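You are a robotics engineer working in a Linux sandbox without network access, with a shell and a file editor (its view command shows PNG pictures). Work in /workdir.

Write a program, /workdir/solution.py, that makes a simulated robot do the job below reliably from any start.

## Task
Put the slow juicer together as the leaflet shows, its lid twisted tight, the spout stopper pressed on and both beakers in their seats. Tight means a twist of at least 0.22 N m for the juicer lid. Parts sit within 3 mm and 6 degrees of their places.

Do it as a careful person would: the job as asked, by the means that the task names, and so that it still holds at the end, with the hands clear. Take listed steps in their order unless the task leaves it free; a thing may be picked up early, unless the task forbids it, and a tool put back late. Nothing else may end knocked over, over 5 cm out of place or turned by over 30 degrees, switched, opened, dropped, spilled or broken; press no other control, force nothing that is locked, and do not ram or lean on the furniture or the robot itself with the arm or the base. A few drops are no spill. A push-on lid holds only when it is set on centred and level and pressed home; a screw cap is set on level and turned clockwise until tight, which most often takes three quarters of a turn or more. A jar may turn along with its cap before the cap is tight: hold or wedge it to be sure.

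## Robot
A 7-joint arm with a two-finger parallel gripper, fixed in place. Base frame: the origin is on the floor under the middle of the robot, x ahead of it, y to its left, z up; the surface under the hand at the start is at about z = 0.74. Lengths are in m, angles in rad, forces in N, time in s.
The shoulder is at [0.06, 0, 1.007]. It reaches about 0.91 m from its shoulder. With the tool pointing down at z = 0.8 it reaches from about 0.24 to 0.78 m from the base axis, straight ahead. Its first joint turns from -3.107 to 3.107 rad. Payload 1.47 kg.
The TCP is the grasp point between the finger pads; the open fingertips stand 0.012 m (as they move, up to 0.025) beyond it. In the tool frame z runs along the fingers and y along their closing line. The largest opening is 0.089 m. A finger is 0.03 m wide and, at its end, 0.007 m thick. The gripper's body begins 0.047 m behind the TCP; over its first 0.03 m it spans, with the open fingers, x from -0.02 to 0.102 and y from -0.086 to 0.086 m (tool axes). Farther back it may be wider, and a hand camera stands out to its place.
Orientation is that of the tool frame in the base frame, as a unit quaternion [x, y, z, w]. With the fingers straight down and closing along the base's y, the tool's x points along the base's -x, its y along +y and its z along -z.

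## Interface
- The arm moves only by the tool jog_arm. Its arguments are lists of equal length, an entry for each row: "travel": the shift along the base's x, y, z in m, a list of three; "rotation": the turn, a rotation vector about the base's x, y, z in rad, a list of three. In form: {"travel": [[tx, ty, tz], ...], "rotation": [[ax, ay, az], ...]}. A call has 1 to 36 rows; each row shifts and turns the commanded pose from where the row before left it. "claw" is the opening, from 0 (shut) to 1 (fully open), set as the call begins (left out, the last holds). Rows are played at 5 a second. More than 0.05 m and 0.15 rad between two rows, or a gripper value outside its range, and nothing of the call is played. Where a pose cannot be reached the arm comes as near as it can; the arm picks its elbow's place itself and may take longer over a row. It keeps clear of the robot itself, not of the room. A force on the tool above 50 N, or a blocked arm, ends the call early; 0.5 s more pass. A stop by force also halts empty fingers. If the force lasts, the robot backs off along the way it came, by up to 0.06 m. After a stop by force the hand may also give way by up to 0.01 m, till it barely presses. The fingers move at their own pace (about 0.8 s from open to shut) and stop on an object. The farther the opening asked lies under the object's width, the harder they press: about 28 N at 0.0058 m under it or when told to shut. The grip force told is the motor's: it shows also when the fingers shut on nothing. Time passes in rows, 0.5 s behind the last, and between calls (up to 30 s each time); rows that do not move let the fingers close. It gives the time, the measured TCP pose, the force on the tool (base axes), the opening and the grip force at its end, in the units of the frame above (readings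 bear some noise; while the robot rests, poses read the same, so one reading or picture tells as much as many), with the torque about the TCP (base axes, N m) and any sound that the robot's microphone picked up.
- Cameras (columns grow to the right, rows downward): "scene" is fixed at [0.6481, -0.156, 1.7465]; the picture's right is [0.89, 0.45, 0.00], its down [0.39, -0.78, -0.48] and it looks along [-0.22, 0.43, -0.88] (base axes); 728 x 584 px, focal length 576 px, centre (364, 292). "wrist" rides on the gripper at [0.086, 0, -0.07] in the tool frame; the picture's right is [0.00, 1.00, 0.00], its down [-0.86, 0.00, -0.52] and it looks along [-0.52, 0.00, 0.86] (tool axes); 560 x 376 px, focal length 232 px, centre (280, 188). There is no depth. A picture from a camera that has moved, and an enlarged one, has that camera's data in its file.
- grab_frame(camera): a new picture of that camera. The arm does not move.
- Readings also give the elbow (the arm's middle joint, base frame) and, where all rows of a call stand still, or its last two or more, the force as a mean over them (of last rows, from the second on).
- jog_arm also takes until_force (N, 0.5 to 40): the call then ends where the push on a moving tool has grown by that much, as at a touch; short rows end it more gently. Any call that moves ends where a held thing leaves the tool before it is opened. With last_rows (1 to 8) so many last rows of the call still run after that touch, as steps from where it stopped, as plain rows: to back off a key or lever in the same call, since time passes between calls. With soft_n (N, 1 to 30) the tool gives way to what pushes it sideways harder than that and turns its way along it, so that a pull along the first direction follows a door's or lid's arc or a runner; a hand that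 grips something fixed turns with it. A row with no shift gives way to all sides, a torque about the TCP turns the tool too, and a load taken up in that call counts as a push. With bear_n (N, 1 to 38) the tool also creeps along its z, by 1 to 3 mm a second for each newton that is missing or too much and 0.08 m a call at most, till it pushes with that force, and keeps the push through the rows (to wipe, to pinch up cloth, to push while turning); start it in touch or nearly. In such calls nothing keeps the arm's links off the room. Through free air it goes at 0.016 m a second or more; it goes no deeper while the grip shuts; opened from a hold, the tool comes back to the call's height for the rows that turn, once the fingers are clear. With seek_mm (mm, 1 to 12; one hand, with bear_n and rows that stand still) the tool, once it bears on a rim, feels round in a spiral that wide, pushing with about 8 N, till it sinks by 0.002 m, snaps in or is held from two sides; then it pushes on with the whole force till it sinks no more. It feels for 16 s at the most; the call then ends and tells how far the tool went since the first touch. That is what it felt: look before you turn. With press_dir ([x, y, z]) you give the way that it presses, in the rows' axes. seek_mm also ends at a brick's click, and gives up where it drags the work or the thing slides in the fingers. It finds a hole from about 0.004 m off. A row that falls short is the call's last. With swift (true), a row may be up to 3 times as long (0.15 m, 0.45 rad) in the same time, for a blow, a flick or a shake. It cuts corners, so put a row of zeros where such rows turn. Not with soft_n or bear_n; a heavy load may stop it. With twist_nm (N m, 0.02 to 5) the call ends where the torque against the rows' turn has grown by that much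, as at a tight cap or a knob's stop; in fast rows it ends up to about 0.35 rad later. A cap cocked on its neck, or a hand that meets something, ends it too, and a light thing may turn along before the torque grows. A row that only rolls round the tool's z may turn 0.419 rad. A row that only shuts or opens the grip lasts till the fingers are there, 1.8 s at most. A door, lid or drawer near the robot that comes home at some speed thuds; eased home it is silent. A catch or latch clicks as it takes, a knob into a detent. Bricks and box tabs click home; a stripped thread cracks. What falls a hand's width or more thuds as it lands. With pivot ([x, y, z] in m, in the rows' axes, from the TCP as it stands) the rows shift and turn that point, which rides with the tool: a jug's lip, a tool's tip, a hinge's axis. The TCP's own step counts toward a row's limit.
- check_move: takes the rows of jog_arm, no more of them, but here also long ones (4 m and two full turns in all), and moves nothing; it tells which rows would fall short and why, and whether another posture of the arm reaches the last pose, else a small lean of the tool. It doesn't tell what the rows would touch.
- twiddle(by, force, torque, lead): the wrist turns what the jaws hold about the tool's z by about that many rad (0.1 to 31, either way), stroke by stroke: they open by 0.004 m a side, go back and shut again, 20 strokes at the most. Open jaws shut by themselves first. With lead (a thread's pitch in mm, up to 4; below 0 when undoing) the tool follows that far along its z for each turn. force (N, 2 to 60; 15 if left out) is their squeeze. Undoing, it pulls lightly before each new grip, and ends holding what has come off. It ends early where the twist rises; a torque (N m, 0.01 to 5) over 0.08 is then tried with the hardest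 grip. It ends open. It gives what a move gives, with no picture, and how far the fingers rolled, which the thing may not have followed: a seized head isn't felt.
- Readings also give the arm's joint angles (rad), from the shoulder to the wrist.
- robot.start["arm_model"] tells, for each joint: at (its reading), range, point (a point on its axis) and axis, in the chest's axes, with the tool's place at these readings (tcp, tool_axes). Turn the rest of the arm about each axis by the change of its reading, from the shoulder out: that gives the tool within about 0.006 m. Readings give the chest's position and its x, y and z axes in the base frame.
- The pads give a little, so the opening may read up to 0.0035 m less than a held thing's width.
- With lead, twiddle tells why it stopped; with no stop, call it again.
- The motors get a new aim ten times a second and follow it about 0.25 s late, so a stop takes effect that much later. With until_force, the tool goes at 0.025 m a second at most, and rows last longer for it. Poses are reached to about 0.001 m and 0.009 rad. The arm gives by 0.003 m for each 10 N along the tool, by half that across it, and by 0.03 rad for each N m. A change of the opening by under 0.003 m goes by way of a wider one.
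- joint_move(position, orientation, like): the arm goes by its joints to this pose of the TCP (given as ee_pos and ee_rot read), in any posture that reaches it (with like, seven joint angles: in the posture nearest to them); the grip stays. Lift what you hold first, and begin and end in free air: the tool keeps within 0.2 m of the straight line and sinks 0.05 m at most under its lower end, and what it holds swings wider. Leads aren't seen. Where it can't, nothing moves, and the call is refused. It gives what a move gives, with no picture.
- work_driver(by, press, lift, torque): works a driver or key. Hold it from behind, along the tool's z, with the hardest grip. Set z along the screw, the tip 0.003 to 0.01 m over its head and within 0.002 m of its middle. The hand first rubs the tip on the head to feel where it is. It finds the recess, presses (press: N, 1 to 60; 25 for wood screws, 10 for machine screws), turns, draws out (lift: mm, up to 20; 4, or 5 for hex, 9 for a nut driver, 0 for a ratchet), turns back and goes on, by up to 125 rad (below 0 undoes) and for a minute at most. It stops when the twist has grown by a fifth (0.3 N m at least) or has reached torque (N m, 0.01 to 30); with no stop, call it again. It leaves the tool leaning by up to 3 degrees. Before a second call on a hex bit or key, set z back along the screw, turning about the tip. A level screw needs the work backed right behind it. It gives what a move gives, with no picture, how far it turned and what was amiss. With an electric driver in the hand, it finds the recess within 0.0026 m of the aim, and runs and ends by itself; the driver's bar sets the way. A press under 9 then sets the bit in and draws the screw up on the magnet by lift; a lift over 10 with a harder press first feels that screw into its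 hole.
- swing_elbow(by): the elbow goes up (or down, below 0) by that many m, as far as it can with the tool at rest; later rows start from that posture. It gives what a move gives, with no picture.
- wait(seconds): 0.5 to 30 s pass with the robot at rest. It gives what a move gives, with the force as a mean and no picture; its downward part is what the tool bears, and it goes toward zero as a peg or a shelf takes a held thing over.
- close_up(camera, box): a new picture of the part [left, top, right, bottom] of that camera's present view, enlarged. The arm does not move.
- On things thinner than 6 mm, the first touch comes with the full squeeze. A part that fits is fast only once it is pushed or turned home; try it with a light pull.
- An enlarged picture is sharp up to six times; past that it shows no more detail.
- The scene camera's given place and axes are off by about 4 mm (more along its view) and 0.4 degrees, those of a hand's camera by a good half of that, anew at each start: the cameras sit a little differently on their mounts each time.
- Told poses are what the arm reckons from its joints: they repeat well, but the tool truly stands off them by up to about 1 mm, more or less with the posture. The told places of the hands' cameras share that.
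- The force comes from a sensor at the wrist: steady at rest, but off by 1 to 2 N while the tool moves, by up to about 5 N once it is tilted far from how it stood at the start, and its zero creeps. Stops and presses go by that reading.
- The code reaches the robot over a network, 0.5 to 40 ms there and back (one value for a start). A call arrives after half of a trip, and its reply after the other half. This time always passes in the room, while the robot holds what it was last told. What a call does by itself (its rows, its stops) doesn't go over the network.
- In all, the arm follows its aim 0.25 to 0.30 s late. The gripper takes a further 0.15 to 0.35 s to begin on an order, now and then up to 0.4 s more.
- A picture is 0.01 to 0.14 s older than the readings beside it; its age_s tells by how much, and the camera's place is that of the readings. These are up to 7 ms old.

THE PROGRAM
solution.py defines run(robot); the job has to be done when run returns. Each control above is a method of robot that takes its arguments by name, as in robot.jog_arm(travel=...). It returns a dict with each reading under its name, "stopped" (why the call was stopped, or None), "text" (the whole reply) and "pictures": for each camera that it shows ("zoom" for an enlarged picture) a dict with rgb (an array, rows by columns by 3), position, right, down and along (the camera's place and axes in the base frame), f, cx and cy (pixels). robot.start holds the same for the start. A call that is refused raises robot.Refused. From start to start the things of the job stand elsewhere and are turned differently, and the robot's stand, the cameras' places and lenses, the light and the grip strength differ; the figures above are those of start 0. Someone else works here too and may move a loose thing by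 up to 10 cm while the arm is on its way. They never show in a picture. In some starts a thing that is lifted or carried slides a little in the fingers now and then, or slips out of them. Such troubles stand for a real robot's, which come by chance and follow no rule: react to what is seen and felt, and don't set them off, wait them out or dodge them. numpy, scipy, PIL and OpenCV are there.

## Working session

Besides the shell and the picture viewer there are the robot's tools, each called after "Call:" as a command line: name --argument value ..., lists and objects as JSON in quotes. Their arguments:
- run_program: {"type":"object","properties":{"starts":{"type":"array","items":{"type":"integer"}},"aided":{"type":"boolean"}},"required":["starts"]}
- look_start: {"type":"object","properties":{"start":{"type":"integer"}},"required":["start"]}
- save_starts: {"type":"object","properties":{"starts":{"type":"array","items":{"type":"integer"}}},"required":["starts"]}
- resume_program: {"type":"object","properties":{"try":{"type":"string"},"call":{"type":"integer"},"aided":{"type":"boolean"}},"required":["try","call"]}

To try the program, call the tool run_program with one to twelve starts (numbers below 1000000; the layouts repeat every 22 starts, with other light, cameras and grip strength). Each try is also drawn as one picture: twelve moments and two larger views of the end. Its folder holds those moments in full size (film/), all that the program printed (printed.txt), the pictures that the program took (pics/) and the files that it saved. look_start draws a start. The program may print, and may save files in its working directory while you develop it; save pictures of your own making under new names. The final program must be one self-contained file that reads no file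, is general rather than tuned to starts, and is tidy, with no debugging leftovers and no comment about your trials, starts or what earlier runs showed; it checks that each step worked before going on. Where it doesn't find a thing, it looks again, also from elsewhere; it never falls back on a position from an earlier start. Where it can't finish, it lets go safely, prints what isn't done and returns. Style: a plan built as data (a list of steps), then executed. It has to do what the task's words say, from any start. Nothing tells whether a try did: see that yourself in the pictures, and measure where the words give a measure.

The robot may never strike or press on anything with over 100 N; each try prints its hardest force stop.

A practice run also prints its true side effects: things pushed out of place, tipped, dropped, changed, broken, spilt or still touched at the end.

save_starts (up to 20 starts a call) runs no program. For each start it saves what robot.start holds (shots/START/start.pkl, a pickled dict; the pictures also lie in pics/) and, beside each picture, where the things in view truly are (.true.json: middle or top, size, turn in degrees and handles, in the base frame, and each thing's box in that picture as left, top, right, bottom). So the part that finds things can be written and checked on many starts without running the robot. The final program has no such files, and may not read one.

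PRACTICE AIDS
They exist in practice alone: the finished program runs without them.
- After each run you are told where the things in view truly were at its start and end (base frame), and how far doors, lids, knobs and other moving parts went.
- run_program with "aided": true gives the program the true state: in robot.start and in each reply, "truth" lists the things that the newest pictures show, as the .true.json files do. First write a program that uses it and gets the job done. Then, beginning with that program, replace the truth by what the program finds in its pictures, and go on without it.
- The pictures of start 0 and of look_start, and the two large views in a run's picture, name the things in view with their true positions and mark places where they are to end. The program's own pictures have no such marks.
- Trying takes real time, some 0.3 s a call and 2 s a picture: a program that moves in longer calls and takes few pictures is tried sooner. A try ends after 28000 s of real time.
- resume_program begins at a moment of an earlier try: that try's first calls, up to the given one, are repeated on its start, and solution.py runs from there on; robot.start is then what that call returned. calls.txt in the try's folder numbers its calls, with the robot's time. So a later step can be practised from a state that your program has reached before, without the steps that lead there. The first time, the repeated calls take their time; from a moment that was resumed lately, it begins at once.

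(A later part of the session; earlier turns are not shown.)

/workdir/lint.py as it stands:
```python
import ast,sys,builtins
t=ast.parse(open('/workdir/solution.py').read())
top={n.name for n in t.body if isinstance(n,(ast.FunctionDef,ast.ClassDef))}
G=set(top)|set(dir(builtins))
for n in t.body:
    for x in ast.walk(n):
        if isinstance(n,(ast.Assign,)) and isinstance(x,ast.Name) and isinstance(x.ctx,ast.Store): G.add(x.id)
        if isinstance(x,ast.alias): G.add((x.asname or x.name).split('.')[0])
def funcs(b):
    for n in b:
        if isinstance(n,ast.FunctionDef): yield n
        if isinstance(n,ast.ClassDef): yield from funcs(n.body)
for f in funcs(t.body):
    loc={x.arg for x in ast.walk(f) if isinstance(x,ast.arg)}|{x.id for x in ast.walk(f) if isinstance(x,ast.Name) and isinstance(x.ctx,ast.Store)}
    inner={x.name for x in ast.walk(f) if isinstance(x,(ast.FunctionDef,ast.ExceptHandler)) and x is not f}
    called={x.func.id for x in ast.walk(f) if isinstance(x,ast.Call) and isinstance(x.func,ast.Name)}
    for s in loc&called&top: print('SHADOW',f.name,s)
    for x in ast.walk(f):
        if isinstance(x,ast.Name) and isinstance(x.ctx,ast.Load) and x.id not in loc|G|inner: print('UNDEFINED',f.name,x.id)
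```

View /workdir/tmp/a.png

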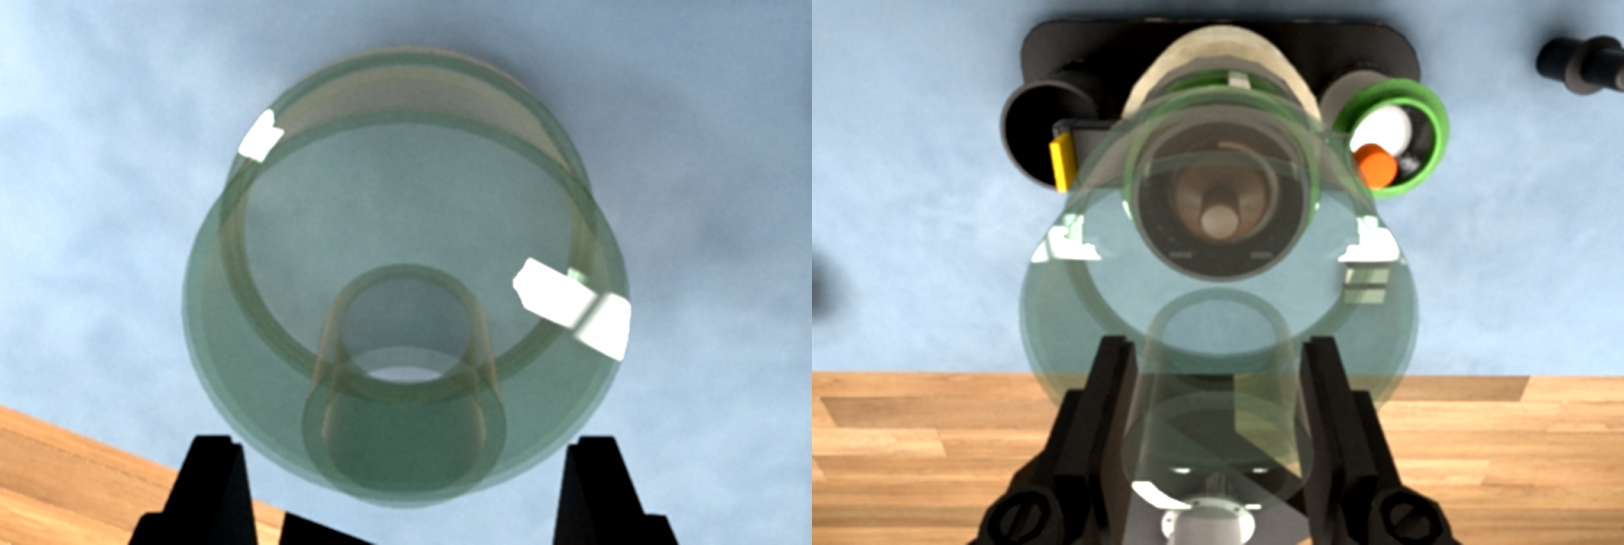

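```bash
cd /workdir; wc -l dev/*.py; cat build.sh
```

```text
   37 dev/aid.py
  197 dev/arm.py
   57 dev/bench.py
  252 dev/geom.py
    8 dev/head.py
  303 dev/job.py
    6 dev/lib.py
   41 dev/off.py
   53 dev/parts.py
   45 dev/plan.py
   46 dev/spy.py
  186 dev/vision.py
   36 dev/x0.py
   26 dev/x1.py
 1293 total
#!/bin/bash
# usage: build.sh [extra modules]
cd /workdir/dev; f=""; for m in head geom vision parts plan arm bench job "$@"; do f="$f $m.py"; done
cat $f > /workdir/solution.py; python /workdir/lint.py && wc -l /workdir/solution.py
```

```bash
cd /workdir; cat dev/head.py dev/geom.py dev/vision.py
```

```text
from collections import namedtuple
from functools import lru_cache
from itertools import product

import cv2
import numpy as np
from scipy.spatial.transform import Rotation

# ---------------------------------------------------------------- geometry

MM = 1e-3
UP = np.array([0.0, 0.0, 1.0])


def unit(v):
    return v / np.maximum(np.linalg.norm(v, axis=-1, keepdims=True), 1e-12)


def turn(rotvec):
    return Rotation.from_rotvec(rotvec).as_matrix()


def rotvec(R):
    return Rotation.from_matrix(R).as_rotvec()


def wrap(angle):
    return (angle + np.pi) % (2 * np.pi) - np.pi


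def pose(position=(0, 0, 0), R=np.eye(3)):
    T = np.eye(4)
    T[:3, :3], T[:3, 3] = R, position
    return T


def upright(position, yaw=0.0):
    return pose(position, turn([0, 0, yaw]))


def inverse(T):
    return pose(-T[:3, :3].T @ T[:3, 3], T[:3, :3].T)


def apply(T, points):
    return np.asarray(points) @ T[:3, :3].T + T[:3, 3]


def shifted(T, offset):
    return pose(T[:3, 3] + offset, T[:3, :3])


def nudged(T, change, frame):
    """T after a shift and a turn (six numbers) given in the axes of frame, about its origin."""
    return frame @ pose(change[:3], turn(change[3:])) @ inverse(frame) @ T


def apart(A, B):
    return float(np.linalg.norm((B - A)[:3, 3]))


def angle_between(A, B):
    return float(np.linalg.norm(rotvec(B[:3, :3] @ A[:3, :3].T)))


def between(A, B, share):
    return pose(A[:3, 3] + share * (B - A)[:3, 3], turn(share * rotvec(B[:3, :3] @ A[:3, :3].T)) @ A[:3, :3])


def yaw_of(T):
    return float(np.arctan2(T[1, 0], T[0, 0]))


def lean_of(T):
    return float(np.arccos(np.clip(T[2, 2], -1, 1)))


class Outline:
    """A polygon (given in mm) with a table of signed distances."""

    def __init__(self, corners):
        p = np.array(corners, float) * MM
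        self.points = p = p if cv2.contourArea(np.float32(corners), oriented=True) > 0 else p[::-1]
        along = np.roll(p, -1, 0) - p
        self.normals = unit(np.c_[along[:, 1], -along[:, 0]])
        self.sharp = np.sum(self.normals * np.roll(self.normals, 1, 0), 1) < np.cos(np.radians(50))
        self.cell = max(0.2 * MM, np.ptp(p, axis=0).max() / 600)
        self.low, self.high = p.min(0) - 10 * MM, p.max(0) + 10 * MM
        self.table = None

    def distance(self, q):
        if self.table is None:
            width, height = ((self.high - self.low) / self.cell).astype(int) + 2
            inside = np.zeros((height, width), np.uint8)
            cv2.fillPoly(inside, [np.round((self.points - self.low) / self.cell * 16).astype(np.int32)], 1, shift=4)
            spread = [cv2.distanceTransform(m, cv2.DIST_L2, cv2.DIST_MASK_PRECISE) for m in (1 - inside, inside)]
            self.table = (spread[0] - spread[1] + inside) * self.cell
        near = np.clip(q, self.low, self.high)
        index = np.round((near - self.low) / self.cell).astype(int)
        return self.table[index[..., 1], index[..., 0]] + np.linalg.norm(q - near, axis=-1)


class Turned:
    """A solid of revolution about an upright axis; its section is given as (radius, height) in mm."""

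    def __init__(self, section, x=0.0, clear=False, drawn=True):
        self.outline = Outline(section)
        self.centre = np.array([x * MM, 0.0, 0.0])
        self.clear, self.drawn = clear, drawn
        self.solid = Outline([(r if r > 0 else -9, z) for r, z in section])

    def distance(self, points):
        p = points - self.centre
        return self.solid.distance(np.stack([np.hypot(p[..., 0], p[..., 1]), p[..., 2]], -1))

    def surface(self, step):
        out = []
        corners = self.outline.points
        for a, b in zip(corners, np.roll(corners, -1, 0)):
            for r, z in np.linspace(a, b, int(np.linalg.norm(b - a) / step) + 1, endpoint=False):
                t = np.linspace(0, 2 * np.pi, int(2 * np.pi * r / step) + 1, endpoint=False)
                out.append(np.c_[r * np.cos(t), r * np.sin(t), np.full(len(t), z)])
        return np.concatenate(out) + self.centre

    def edges(self, eye, step):
        """Points and tangents of the creases and outlines that an eye at this place can expect."""
        eye = eye - self.centre
        corners, normals = self.outline.points, self.outline.normals
        points, tangents = [], []
        for i, (r, z) in enumerate(corners):
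            if r > 0:
                t = np.linspace(0, 2 * np.pi, max(24, int(2 * np.pi * r / step)), endpoint=False)
                out = np.c_[np.cos(t), np.sin(t), np.zeros(len(t))]
                p = r * out + z * UP
                a, b = (np.sum((n[0] * out + n[1] * UP) * (eye - p), 1) for n in (normals[i - 1], normals[i]))
                keep = (a * b < 0) | (self.outline.sharp[i] & (self.clear | (a > 0)))
                points.append(p[keep])
                tangents.append(np.cross(UP, out[keep]))
            (r2, z2), (nr, nz) = corners[(i + 1) % len(corners)], normals[i]
            if nr > 0.05:
                cos = (nr * r + nz * (z - eye[2])) / (nr * np.hypot(eye[0], eye[1]) + 1e-9)
                count = int(np.hypot(r2 - r, z2 - z) / step)
                for side in (-1, 1) if abs(cos) < 1 and count else ():
                    t = np.arctan2(eye[1], eye[0]) + side * np.arccos(cos)
                    a, b = (np.array([q * np.cos(t), q * np.sin(t), h]) for q, h in ((r, z), (r2, z2)))
                    points.append(a + np.outer((np.arange(count) + 0.5) / count, b - a))
                    tangents.append(np.tile(unit(b - a), (count, 1)))
        return np.concatenate(points) + self.centre, np.concatenate(tangents)


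class Prism:
    """An upright prism over a polygon, between two heights (all in mm)."""

    def __init__(self, corners, bottom, top, clear=False, drawn=True):
        self.outline = Outline(corners)
        self.bottom, self.top = bottom * MM, top * MM
        self.clear, self.drawn = clear, drawn

    def distance(self, points):
        a = self.outline.distance(points[..., :2])
        b = np.maximum(self.bottom - points[..., 2], points[..., 2] - self.top)
        return np.minimum(np.maximum(a, b), 0) + np.hypot(np.maximum(a, 0), np.maximum(b, 0))

    def surface(self, step):
        corners = self.outline.points
        rim = np.concatenate([np.linspace(a, b, int(np.linalg.norm(b - a) / step) + 1, endpoint=False)
                              for a, b in zip(corners, np.roll(corners, -1, 0))])
        grid = np.stack(np.meshgrid(*(np.arange(a, b, step) + step / 2 for a, b in
                                      zip(corners.min(0), corners.max(0)))), -1).reshape(-1, 2)
        grid = grid[self.outline.distance(grid) < 0]
        layers = [(rim, z) for z in np.linspace(self.bottom, self.top, int((self.top - self.bottom) / step) + 2)]
        return np.concatenate([np.c_[xy, np.full(len(xy), z)] for xy, z in
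                               layers + [(grid, self.bottom), (grid, self.top)]])

    def edges(self, eye, step):
        corners, normals = self.outline.points, self.outline.normals
        facing = np.sum(normals * (eye[:2] - corners), 1) > 0
        lines = []
        for i, (a, b) in enumerate(zip(corners, np.roll(corners, -1, 0))):
            for z, seen in ((self.top, eye[2] > self.top), (self.bottom, eye[2] < self.bottom)):
                if seen or facing[i] or self.clear:
                    lines.append((np.r_[a, z], np.r_[b, z]))
            if facing[i] != facing[i - 1] or (self.outline.sharp[i] and (facing[i] or self.clear)):
                lines.append((np.r_[a, self.bottom], np.r_[a, self.top]))
        points, tangents = [np.zeros((0, 3))], [np.zeros((0, 3))]
        for a, b in lines:
            count = max(1, int(np.linalg.norm(b - a) / step))
            points.append(a + np.outer((np.arange(count) + 0.5) / count, b - a))
            tangents.append(np.tile(unit(b - a), (count, 1)))
        return np.concatenate(points), np.concatenate(tangents)


class Laid:
    """A solid moved to another pose."""

    def __init__(self, solid, T):
        self.solid, self.T, self.back = solid, T, inverse(T)
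        self.clear, self.drawn = solid.clear, solid.drawn

    def distance(self, points):
        return self.solid.distance(apply(self.back, points))

    def surface(self, step):
        return apply(self.T, self.solid.surface(step))

    def edges(self, eye, step):
        points, tangents = self.solid.edges(apply(self.back, eye), step)
        return apply(self.T, points), tangents @ self.T[:3, :3].T


def slab(corners, half_width, **look):
    """A prism that lies along x, over a polygon in (y, z)."""
    return Laid(Prism(corners, -half_width, half_width, **look), pose(R=np.eye(3)[:, [1, 2, 0]]))


def block(x0, x1, y0, y1, bottom, top, **look):
    return Prism([(x0, y0), (x1, y0), (x1, y1), (x0, y1)], bottom, top, **look)


class Shape:
    """A rigid thing made of solids."""

    def __init__(self, *solids):
        self.solids = solids
        self._surfaces = {}
        points = self.surface(8 * MM)
        self.middle, self.half = (points.min(0) + points.max(0)) / 2, np.ptp(points, axis=0) / 2
        self.radius = float(np.linalg.norm(points - self.middle, axis=1).max())
        self.height = float(points[:, 2].max())

    def surface(self, step):
        if step not in self._surfaces:
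            self._surfaces[step] = np.concatenate([s.surface(step) for s in self.solids])
        return self._surfaces[step]

    def distance(self, points):
        return np.min([s.distance(points) for s in self.solids], 0)

    def edges(self, eye, step):
        points, tangents = (np.concatenate(a) for a in zip(*(s.edges(eye, step) for s in self.solids if s.drawn)))
        return points, tangents

    def hides(self, points, eye, margin):
        """Which points are hidden from the eye by the opaque solids, grown by margin."""
        opaque = [s for s in self.solids if not s.clear]
        hidden = np.zeros(len(points), bool)
        ways, lengths = unit(eye - points), np.linalg.norm(eye - points, axis=1)
        nearest = np.sum((self.middle - points) * ways, 1)
        chord = (self.radius + 2 * MM) ** 2 - np.sum((self.middle - points) ** 2, 1) + nearest ** 2
        chord = np.sqrt(np.maximum(chord, 0))
        gone, end = np.maximum(nearest - chord, 0.5 * MM), np.minimum(nearest + chord, lengths - 5 * MM)
        busy = np.flatnonzero((gone < end) & bool(opaque))
        while len(busy):
            at = points[busy] + ways[busy] * gone[busy, None]
            room = np.min([s.distance(at) for s in opaque], 0) - margin
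            hidden[busy] = room < 0
            gone[busy] += np.maximum(0.7 * room, 1.0 * MM)
            busy = busy[(room >= 0) & (gone[busy] < end[busy])]
        return hidden

# ---------------------------------------------------------------- pictures

CAMERA_MOUNT = pose([0.0856, 0.0, -0.0693], turn([0, -0.5436, 0]) @ turn([0, 0, np.pi / 2]))


class View:
    """A picture with the pose of its camera; hand and blinds list (shape, pose) of what may hide a thing."""

    def __init__(self, picture, correction=np.eye(4)):
        axes = Rotation.from_matrix(np.c_[picture["right"], picture["down"], picture["along"]]).as_matrix()
        self.told = pose(picture["position"], axes)
        self.camera = self.told @ correction
        self.tool = self.told @ inverse(CAMERA_MOUNT)
        self.f = picture["f"]
        self.centre = np.array([picture["cx"], picture["cy"]]) - 0.5
        self.rgb = np.asarray(picture["rgb"], np.float32)
        self.size = np.array(self.rgb.shape[1::-1])
        self.hand, self.blinds = [], []
        r, g, b = np.moveaxis(np.sqrt(self.rgb + 4), -1, 0)
        self.tones = cv2.GaussianBlur(np.dstack([(r + g + b) / 3, 2 * (r - g), 2 * (b - g)]), (0, 0), 0.8)
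        self._slopes = {}

    @property
    def eye(self):
        return self.camera[:3, 3]

    def project(self, points, camera=None):
        camera = self.camera if camera is None else camera
        p = (points - camera[:3, 3]) @ camera[:3, :3]
        return self.centre + self.f * p[..., :2] / np.maximum(p[..., 2:], 1e-3)

    def contains(self, pixels, border=0):
        return np.all((pixels >= border) & (pixels <= self.size - 1 - border), -1)

    def scale(self, point):
        """Pixels per metre at this point."""
        return self.f / max((point - self.eye) @ self.camera[:3, 2], 0.02)

    def slopes(self, blur):
        """How the tones change along the columns and along the rows."""
        blur = round(blur * 2) / 2
        if blur not in self._slopes:
            smooth = cv2.GaussianBlur(self.tones, (0, 0), blur)
            self._slopes[blur] = [cv2.Sobel(smooth, -1, *d, scale=np.hypot(blur, 1.5) * 2.5 / 8)
                                  for d in ((1, 0), (0, 1))]
        return self._slopes[blur]

    def trace(self, shape, T, step=None):
        """The edge points of a shape that this view should show (in the shape's frame), with their normals."""
        eye = apply(inverse(T), self.eye)
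        step = step or max(5 / self.scale(apply(T, shape.middle)), shape.radius / 60)
        points, tangents = shape.edges(eye, step)
        keep = self.contains(self.project(apply(T, points)), 4)
        keep[keep] = ~shape.hides(points[keep], eye, -0.3 * MM)
        for other, place in self.hand + self.blinds:
            into = inverse(place)
            keep[keep] = ~other.hides(apply(into @ T, points[keep]), apply(into, self.eye), 0.8 * MM)
        points, tangents = points[keep], tangents[keep]
        ahead = unit(self.project(apply(T, points + 0.2 * MM * tangents)) - self.project(apply(T, points)))
        return points, np.c_[-ahead[:, 1], ahead[:, 0]]

    def match(self, pixels, normals, reach):
        """The edge next to each pixel along its normal: where it is and how sure that is."""
        if not len(pixels):
            return pixels, np.zeros(0)
        across = np.arange(-int(reach) - 3, int(reach) + 3.1, 0.5)
        tangents = np.c_[normals[:, 1], -normals[:, 0]]
        middle = pixels[:, None] + across[:, None] * normals[:, None]
        profile = np.mean([sample(self.tones, middle + k * tangents[:, None]) for k in (-4, -2, 0, 2, 4)], 0)
        rise = np.linalg.norm(profile[:, 4:] - profile[:, :-4], axis=2)
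        across = across[3:-3]
        left, mid, right = rise[:, :-2], rise[:, 1:-1], rise[:, 2:]
        sure = mid ** 2 / (mid ** 2 + FAINT ** 2)
        merit = np.where((mid >= left) & (mid > right), sure * mid ** 0.3 * np.exp(-(across / reach) ** 2), 0)
        rows, best = np.arange(len(pixels)), merit.argmax(1)
        left, mid, right = left[rows, best], mid[rows, best], right[rows, best]
        offset = across[best] + np.clip(0.25 * (right - left) / np.maximum(2 * mid - left - right, 1e-6), -0.5, 0.5)
        return pixels + offset[:, None] * normals, np.where(merit[rows, best] > 0, sure[rows, best], 0)


FAINT = 0.2


def sample(image, pixels):
    pixels = np.asarray(pixels, np.float32)
    return cv2.remap(image, pixels[..., 0], pixels[..., 1], cv2.INTER_LINEAR, borderMode=cv2.BORDER_REPLICATE)


def edge_scores(view, shape, T, candidates, blur):
    """How well the shape's edges lie on the picture's at each candidate pose near T."""
    points, normals = view.trace(shape, T)
    if len(points) < 10:
        return np.zeros(len(candidates))
    some = slice(None, None, len(points) // 350 + 1)
    points, normals = points[some], normals[some].astype(np.float32)
    du, dv = view.slopes(max(0.5, blur * view.scale(apply(T, shape.middle))))
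    scores = []
    for chunk in np.array_split(candidates, len(candidates) // 1000 + 1):
        pixels = view.project(points @ chunk[:, :3, :3].transpose(0, 2, 1) + chunk[:, None, :3, 3])
        a, b = sample(du, pixels), sample(dv, pixels)
        across = np.linalg.norm(a * normals[:, :1] + b * normals[:, 1:], axis=2)
        along = np.linalg.norm(a * normals[:, 1:] - b * normals[:, :1], axis=2)
        scores.append(np.mean((across - along) / (across + along + 3 * FAINT) * view.contains(pixels), 1))
    return np.concatenate(scores)


def search(view, shape, T, frame, spans, step):
    """The best pose on a grid round T; spans are shifts and turns in the axes of frame."""
    lever = max(np.linalg.norm(apply(T, shape.middle) - frame[:3, 3]), 0.7 * shape.radius)
    steps = np.r_[[step] * 3, [step / lever] * 3]
    axes = [np.arange(-(n := int(round(span / s))), n + 1) * s for span, s in zip(spans, steps)]
    grid = np.stack(np.meshgrid(*axes), -1).reshape(-1, 6)
    moves = np.tile(np.eye(4), (len(grid), 1, 1))
    moves[:, :3, :3], moves[:, :3, 3] = turn(grid[:, 3:]), grid[:, :3]
    candidates = frame @ moves @ inverse(frame) @ T
    return candidates[edge_scores(view, shape, T, candidates, 0.5 * step).argmax()]


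def edge_terms(view, shape, T, reach):
    """Matches the shape's edges; gives their misfit (m) as a function of the poses, and their weights."""
    points, normals = view.trace(shape, T)
    scale = view.scale(apply(T, shape.middle))
    found, sure = view.match(view.project(apply(T, points)), normals, max(reach * scale, 1.5))

    def misfit(place, camera=None):
        return np.sum((view.project(apply(place, points), camera) - found) * normals, 1) / scale

    return misfit, sure, max(reach, 1.5 / scale)


def solve(misfits, weights, reach, sigmas, start):
    """Robust least squares: the numbers that fit best, each held near zero by its sigma."""
    x = start.copy()
    free = np.flatnonzero(sigmas)
    for _ in range(3):
        r = misfits(x)
        J = np.stack([(misfits(x + 1e-5 * np.eye(len(x))[i]) - r) / 1e-5 for i in free], 1)
        w = weights / (1 + (r / (0.3 * reach)) ** 2) ** 2 / (1.0 * MM) ** 2
        prior = 1 / sigmas[free] ** 2
        x[free] -= np.linalg.solve(J.T @ (J * w[:, None]) + np.diag(prior), J.T @ (w * r) + prior * x[free])
    return x


def refine(views, shape, T, frame, sigmas, reaches=(2 * MM, 1.2 * MM, 0.7 * MM)):
    """The pose near T whose edges fit the views best, and the share of its edges that were found."""
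    x, sigmas = np.zeros(6), np.array(sigmas, float)
    for reach in reaches:
        terms = [edge_terms(view, shape, nudged(T, x, frame), reach) for view in views]
        weights = np.concatenate([t[1] for t in terms])
        if len(weights) < 12:
            return T, 0.0
        reach = max(t[2] for t in terms)

        def misfits(change):
            return np.concatenate([t[0](nudged(T, change, frame)) for t in terms])

        x = solve(misfits, weights, reach, sigmas, x)
    return nudged(T, x, frame), float(np.mean(weights * (np.abs(misfits(x)) < 0.5 * reach)))


def calibrate(sightings, places, correction):
    """Fits the camera's true place on its mount to sightings (view, shape, key, pose) of things on the table.

    Gives the correction of the camera's told pose, the poses of the things, and the median misfit.
    """
    keys = list(places)
    sigmas = np.r_[[4 * MM] * 3, [0.004] * 3, [20 * MM, 20 * MM, 0.5 * MM, 0, 0, 0.1] * len(keys)]
    x = np.r_[correction[:3, 3], rotvec(correction[:3, :3]), np.zeros(6 * len(keys))]

    def unpack(numbers):
        return (pose(numbers[:3], turn(numbers[3:6])),
                {k: nudged(places[k], numbers[6 + 6 * i:12 + 6 * i], places[k]) for i, k in enumerate(keys)})

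    terms = [edge_terms(view, shape, T, 1.0 * MM) for view, shape, _, T in sightings]
    for reach in (30 * MM, 1.5 * MM, 1.0 * MM, 0.7 * MM):
        def misfits(numbers):
            fix, at = unpack(numbers)
            return np.concatenate([t[0](at[key], view.told @ fix) for t, (view, _, key, _) in zip(terms, sightings)])

        x = solve(misfits, np.concatenate([t[1] for t in terms]), reach, sigmas, x)
        correction, fitted = unpack(x)
        for view, *_ in sightings:
            view.camera = view.told @ correction
        terms = [edge_terms(view, shape, fitted[key], min(reach, 1.5 * MM)) for view, shape, key, _ in sightings]
    return correction, fitted, float(np.median(np.abs(misfits(x))))
```

```bash
cd /workdir; cat dev/parts.py dev/plan.py dev/arm.py
```

```text
# ---------------------------------------------------------------- the things (sizes in mm)

TABLE = 0.74


def arc(radius, start, end, count, centre=(0, 0)):
    return [(centre[0] + radius * np.cos(t), centre[1] + radius * np.sin(t))
            for t in np.radians(np.linspace(start, end, count + 1))]


def mirrored(corners):
    return [(x, -y) for x, y in corners[::-1]]


def tube(inner, outer, bottom, top, **look):
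    return Turned([(inner, bottom), (outer, bottom), (outer, top), (inner, top)], **look)


def beaker(**look):
    return Shape(Turned([(0, 0), (31.7, 0), (36, 80), (33, 80), (29, 4), (0, 4)], **look))


PLATE = arc(43, 0, 90, 4, (108.3, 20.4)) + arc(30.6, 90, 180, 4, (-120.7, 32.8))
COLLAR = arc(61.3, 13.7, 159.9, 8) + arc(53.7, 159.9, 13.7, 8)
BASE = Shape(Prism(PLATE + mirrored(PLATE), 3, 13), tube(0, 61.2, 13, 115.5), tube(0, 5.7, 115.5, 151),
             Prism(COLLAR, 115.5, 123.6), Prism(mirrored(COLLAR), 115.5, 123.6),
             tube(33.3, 36.6, 12.8, 13.1, x=106.3), tube(33.3, 36.6, 12.8, 13.1, x=-106.3))
PULP_BEAKER = beaker()
JUICE_BEAKER = beaker(clear=True)
SIEVE = Shape(Turned([(0, 0), (20, 0), (28, 19), (38, 19), (38, 21.2), (29.4, 21.2), (29.4, 31), (26.3, 31),
                      (26.3, 21), (18.3, 1.5), (0, 1.5)]))
BOWL = Shape(Turned([(0, 0), (52.6, 0), (53, 55), (49.7, 55), (49.2, 5.3), (0, 5.3)], clear=True),
             tube(6.8, 9.7, 5.3, 19), block(-83.8, -51.7, -16.6, 16.6, 0, 19.7),
             block(-89.8, -83.8, 13.6, 16.8, 0, 21.5), block(-89.8, -83.8, -16.8, -13.6, 0, 21.5),
             block(-93.7, -89.8, 9.3, 16.8, 0, 21.5), block(-93.7, -89.8, -16.8, -9.3, 0, 21.5),
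             block(50, 97.8, -11.3, 11.3, 0, 15.8, clear=True), tube(0, 5.4, 15.8, 26, x=85.9))
STOPPER = Shape(Turned([(0, 0), (10.4, 0), (10.4, 19), (9.2, 20), (0, 20)]))
GATE = Shape(block(-2, 2, -13, 13, 0, 36))
STAND = Shape(block(3, 20, -20, 20, 0, 13), block(-20, -3, -20, 20, 0, 13), block(-3, 3, -20, 20, 0, 4, drawn=False))
RING = Shape(tube(10.5, 16, 0, 12))
CAGE = Shape(tube(43, 47, 55, 66), tube(37.8, 47, 0, 6))
BASKET = Shape(Turned([(17, 0), (29.6, 0), (38.7, 63), (40.7, 63), (40.7, 82), (37.4, 82), (37.4, 63), (36, 63),
                       (26.6, 4), (17, 4)]))
AUGER = Shape(Turned([(0, 50), (22.2, 50), (22.2, 58), (8.6, 66.5), (8.6, 82.7), (7.3, 84), (0, 84)]),
              Turned([(0, 0), (20, 0), (25, 8), (29, 49), (0, 49)], drawn=False))
LID = Shape(Turned([(54, 0), (57, 0), (57, 8.5), (53.5, 8.5), (53.5, 62.3), (19.5, 62.3), (19.5, 100), (16, 100),
                    (16, 59.3), (50.5, 59.3), (50.5, 8.5), (54, 8.4)], clear=True))
HOPPER = Shape(Turned([(20.3, 0), (24.2, 0), (24.2, 15), (45, 40), (42, 40), (21.5, 17.4), (15.7, 17.4),
                       (15.7, 14.5), (20.3, 14.5)]))
PUSHER = Shape(Turned([(0, 0), (13, 0), (14.4, 1.5), (14.4, 45.4), (19, 45.4), (19, 48), (10.9, 48), (10.9, 84),
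                       (9, 86), (0, 86)]))
LEAFLET = Shape(slab([(-96.5, 0), (96.5, 0), (57, 265)], 210))


# ---------------------------------------------------------------- the plan

# A grip closes on a width, between two heights. With a radius it pinches a wall there, which may slope outward.
Grip = namedtuple("Grip", "width low high radius slope spare azimuths", defaults=(0, 0, 7, (0,)))
# turns: how many ways round a thing fits its seat. rest: how high its foot stands over the table.
Part = namedtuple("Part", "shape colour grip turns rest", defaults=(None, 24, 0))
# seat: the part's place on its carrier (x, z). entry: how far over that it first meets other parts.
Step = namedtuple("Step", "action part carrier seat entry", defaults=(None, None, None))

PARTS = {
    "base": Part(BASE, "cream", turns=1),
    "leaflet": Part(LEAFLET, "paper", turns=1),
    "stand": Part(STAND, "paper", turns=2),
    "pulp beaker": Part(PULP_BEAKER, "black", Grip(71, 52, 80)),
    "juice beaker": Part(JUICE_BEAKER, "teal", Grip(71, 52, 80)),
    "sieve": Part(SIEVE, "green", Grip(58.8, 22.7, 31)),
    "bowl": Part(BOWL, "teal", Grip(5.8, 27, 55, radius=50, azimuths=[a + b for a in range(-75, 76, 15) for b in (0, 180)]), turns=1),
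    "stopper": Part(STOPPER, "orange", Grip(20.8, 5, 19, spare=6)),
    "gate": Part(GATE, "yellow", Grip(26, 21.5, 36, spare=6), turns=2, rest=4),
    "ring": Part(RING, "red", Grip(32, 4.5, 12, spare=3.5)),
    "cage": Part(CAGE, "green", Grip(6.8, 53, 66, radius=43.6, spare=5)),
    "basket": Part(BASKET, "black", Grip(81.4, 68.5, 82)),
    "auger": Part(AUGER, "brown", Grip(17.2, 69.5, 83)),
    "lid": Part(LID, "teal", Grip(39, 72, 100)),
    "hopper": Part(HOPPER, "cream", Grip(5, 25, 40, radius=29.6, slope=41, spare=5)),
    "pusher": Part(PUSHER, "black", Grip(21.8, 66, 85, spare=5)),
}

PLAN = [
    Step("set in", "pulp beaker", "base", (-106.3, 13), 3),
    Step("set in", "juice beaker", "base", (106.3, 13), 3),
    Step("set in", "sieve", "juice beaker", (0, 62), 18),
    Step("set in", "bowl", "base", (0, 115), 36),
    Step("press on", "stopper", "bowl", (85.9, 15.8), 11),
    Step("set in", "gate", "bowl", (-86.8, 3), 19),
    Step("set in", "ring", "bowl", (0, 5.3), 50),
    Step("set in", "cage", "bowl", (0, 5.3), 50),
    Step("set in", "basket", "bowl", (0, 5.3), 66),
    Step("set in", "auger", "basket", (0, 14), 68),
    Step("set in", "lid", "bowl", (0, 47.4), 56),
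    Step("tighten", "lid"),
    Step("set in", "hopper", "lid", (0, 85.5), 15),
    Step("set in", "pusher", "hopper", (0, -28), 68),
]
# ---------------------------------------------------------------- hand and arm

SHOULDER = np.array([0.06, 0.0, 1.007])
UPPER_ARM, FOREARM = 0.2977, 0.3512
FULL_GAP = 0.089
PAD_HALF_WIDTH = 15.5 * MM
DOWN = np.diag([1.0, -1.0, -1.0])

PALM = (Laid(Prism([(-21, -47), (21, -47), (38, -153), (-38, -153)], -52, 52), pose(R=turn([np.pi / 2, 0, 0]))),
        tube(0, 40, -250, -153), block(76, 108, -13, 13, -96, -62, clear=True),
        block(36, 80, -5, 5, -124, -85, clear=True),
        block(-56, -33, -20, 20, -117, -77))


class Trouble(Exception):
    """A step did not go as planned and has to be taken up again."""


def fingertip(gap):
    """How far the fingertips stand beyond the TCP at this opening."""
    return (np.sqrt(55 ** 2 - (gap / MM / 2 - 8.9) ** 2) - 30) * MM


@lru_cache(None)
def hand_at(gap_mm):
    h, t = gap_mm / 2, fingertip(gap_mm * MM) / MM
    swing = np.arcsin(35.5 / 55) - np.arcsin((h - 8.9) / 55)
    y, z = 35 + 52 * np.cos(swing) - 22 * np.sin(swing), -90 + 52 * np.sin(swing) + 22 * np.cos(swing)
    outlines = [([(h, t), (h + 7, t), (h + 7, t - 38), (h, t - 38)], 15.5),
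                ([(h + 7, t - 7), (h + 14, t - 7), (h + 16, t - 38), (h + 7, t - 38)], 13),
                ([(h + 3, t - 38), (h + 18, t - 38), (y, z + 3), (y, z - 5), (35, -90), (14, -75)], 14)]
    return Shape(*PALM, *(slab([(side * a, b) for a, b in corners], half)
                          for corners, half in outlines for side in (1, -1)))


def hand(gap):
    return hand_at(int(np.clip(round(gap / MM), 0, 89)))


def bearing(point):
    return float(np.arctan2(point[1] - SHOULDER[1], point[0] - SHOULDER[0]))


def span(point):
    return float(np.hypot(point[0] - SHOULDER[0], point[1] - SHOULDER[1]))


Posture = namedtuple("Posture", "elbow wrist stretch bend roll")


def posture(T):
    """How the arm stands, elbow up, with its tool at T."""
    z = T[:3, 2]
    flange = T[:3, 3] - 0.247 * z - SHOULDER
    forearm = flange
    for _ in range(5):
        out = unit(forearm - (forearm @ z) * z)
        wrist = flange - 0.076 * out
        stretch = np.linalg.norm(wrist)
        d = np.clip(stretch, 0.1, UPPER_ARM + FOREARM - 1e-4)
        level = unit(wrist * [1, 1, 0])
        slope = np.arcsin(wrist[2] / stretch) - np.arccos((FOREARM ** 2 + d ** 2 - UPPER_ARM ** 2) / (2 * FOREARM * d))
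        forearm = np.cos(slope - 0.2225) * level + np.sin(slope - 0.2225) * UP
    elbow = wrist - FOREARM * (np.cos(slope) * level + np.sin(slope) * UP)
    return Posture(elbow + SHOULDER, wrist + SHOULDER, stretch, np.arccos(forearm @ z),
                   np.arctan2(out @ T[:3, 1] * -1, out @ T[:3, 0]))


def reachable(T):
    arm = posture(T)
    return 0.2 < arm.stretch < 0.64 and 0.22 < arm.bend < 2.7 and abs(arm.roll) < 2.85


def polar(T):
    """A tool pose as bearing, distance and height, with its lean and roll as seen along that bearing."""
    angle = bearing(T[:3, 3])
    R = turn([0, 0, -angle]) @ T[:3, :3] @ DOWN
    lean = unit(np.cross(UP, R[:, 2])) * np.arccos(np.clip(R[2, 2], -1, 1))
    return np.array([angle, span(T[:3, 3]), T[2, 3], lean[0], lean[1], yaw_of(turn(-lean) @ R)])


def from_polar(angle, distance, height, lean_x=0.0, lean_y=0.0, roll=0.0):
    position = [SHOULDER[0] + distance * np.cos(angle), SHOULDER[1] + distance * np.sin(angle), height]
    return pose(position, turn([0, 0, angle]) @ turn([lean_x, lean_y, 0]) @ turn([0, 0, roll]) @ DOWN)


def sweep(corners, step=0.04, twist=0.125):
    """Tool poses along a way through polar corners, starting and ending gently."""
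    corners = np.array(corners)
    legs = np.diff(corners, axis=0)
    shift = np.linalg.norm(np.c_[legs[:, 0] * np.maximum(corners[1:, 1], corners[:-1, 1]), legs[:, 1:3]], axis=1)
    spin = np.hypot(legs[:, 0] + legs[:, 5], np.linalg.norm(legs[:, 3:5], axis=1))
    poses = []
    for start, leg, rows in zip(corners, legs, np.maximum(shift / step, spin / twist)):
        if rows > 0.003:
            pace = np.r_[0.5, np.ones(int(np.ceil(rows - 1))), 0.5]
            poses += [from_polar(*(start + share * leg)) for share in np.cumsum(pace) / pace.sum()]
    return poses


def within_reach(T, height=None, distance=np.inf):
    """T at this height and no farther out than this, drawn in until the arm can reach it."""
    place = polar(T)
    place[1:3] = min(place[1], distance), place[2] if height is None else height
    while place[1] > 0.3 and posture(from_polar(*place)).stretch > 0.63:
        place[1] -= 5 * MM
    return from_polar(*place)


def body(tool, gap, step):
    """Points on the hand and along the forearm, and the radius that each one stands for."""
    arm = posture(tool)
    links = np.r_[np.linspace(apply(tool, [0, 0, -0.247]), arm.wrist, 3), np.linspace(arm.wrist, arm.elbow, 9)]
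    skin = apply(tool, hand(gap).surface(step))
    return np.r_[skin, links], np.r_[np.zeros(len(skin)), np.full(len(links), 0.055)]


class Arm:
    """Moves the tool along given poses and takes the hand camera's pictures."""

    def __init__(self, robot):
        self.robot = robot
        self.reading = robot.start
        self.correction = np.eye(4)
        self.offsets = []
        self.wide = View(robot.start["pictures"]["wrist"])
        self.align(self.wide)
        self.aim = self.tool

    def told(self):
        return pose(self.reading["ee_pos"], Rotation.from_quat(self.reading["ee_rot"]).as_matrix())

    def align(self, view):
        """Keeps the readings of the tool's pose in step with the finer ones that come with pictures."""
        self.tool, told = view.tool, self.told()
        self.offsets.append(np.r_[view.tool[:3, 3] - told[:3, 3], rotvec(view.tool[:3, :3] @ told[:3, :3].T)])

    def take(self, reading, aim=None):
        """Takes in a reply. The joints stick a little, so the commanded pose is trusted more than one reading."""
        self.reading = reading
        offset, told = np.median(self.offsets, 0), self.told()
        self.tool = pose(told[:3, 3] + offset[:3], turn(offset[3:]) @ told[:3, :3])
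        sound = aim is not None and not reading["stopped"] and apart(aim, self.tool) < 2.5 * MM
        self.aim = between(aim, self.tool, 0.3) if sound else self.tool
        return reading["stopped"]

    @property
    def gap(self):
        return self.reading["finger_gap"]

    @property
    def force(self):
        return np.array(self.reading["wrist_force"])

    def follow(self, poses, **how):
        """Plays the poses as rows; gives the reason if the robot stopped early."""
        for first in range(0, len(poses), 36):
            rows = [self.aim, *poses[first:first + 36]]
            stopped = self.take(self.robot.jog_arm(
                travel=[(b - a)[:3, 3].tolist() for a, b in zip(rows, rows[1:])],
                rotation=[rotvec(b[:3, :3] @ a[:3, :3].T).round(9).tolist() for a, b in zip(rows, rows[1:])],
                **how), rows[-1])
            if stopped:
                return stopped
        return None

    def line(self, goal, step=0.02, **how):
        rows = int(max(apart(self.aim, goal) / step, angle_between(self.aim, goal) / 0.08)) + 1
        return self.follow([between(self.aim, goal, (k + 1) / rows) for k in range(rows)], **how)

    def settle(self, goal):
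        """Goes to a goal close by; a small bob frees the joints as long as the tool stands beside it."""
        self.line(goal, 0.01)
        for _ in range(3):
            if np.linalg.norm((self.tool - goal)[:2, 3]) > 0.45 * MM:
                self.follow([shifted(goal, 4 * MM * UP), goal])

    def claw(self, gap):
        self.follow([self.aim], claw=float(np.clip(gap / FULL_GAP, 0, 1)))

    def look(self, points=None):
        """A picture of the hand's camera, enlarged round these points if there are any."""
        self.robot.wait(seconds=0.5)
        if points is None:
            picture = self.robot.grab_frame(camera="wrist")["pictures"]["wrist"]
        else:
            whole = self.wide.size
            pixels = self.wide.project(points, self.tool @ CAMERA_MOUNT @ self.correction)
            low, high = (np.clip(p, 0, whole) for p in (pixels.min(0), pixels.max(0)))
            size = whole * np.clip(np.max((high - low + 16) / whole), 0.2, 1)
            corner = np.clip((low + high - size) / 2, 0, whole - size)
            box = [int(round(c)) for c in (*corner, *(corner + size))]
            picture = self.robot.close_up(camera="wrist", box=box)["pictures"]["zoom"]
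        view = View(picture, self.correction)
        self.align(view)
        view.hand = [(hand(self.gap), view.tool)]
        return view
```

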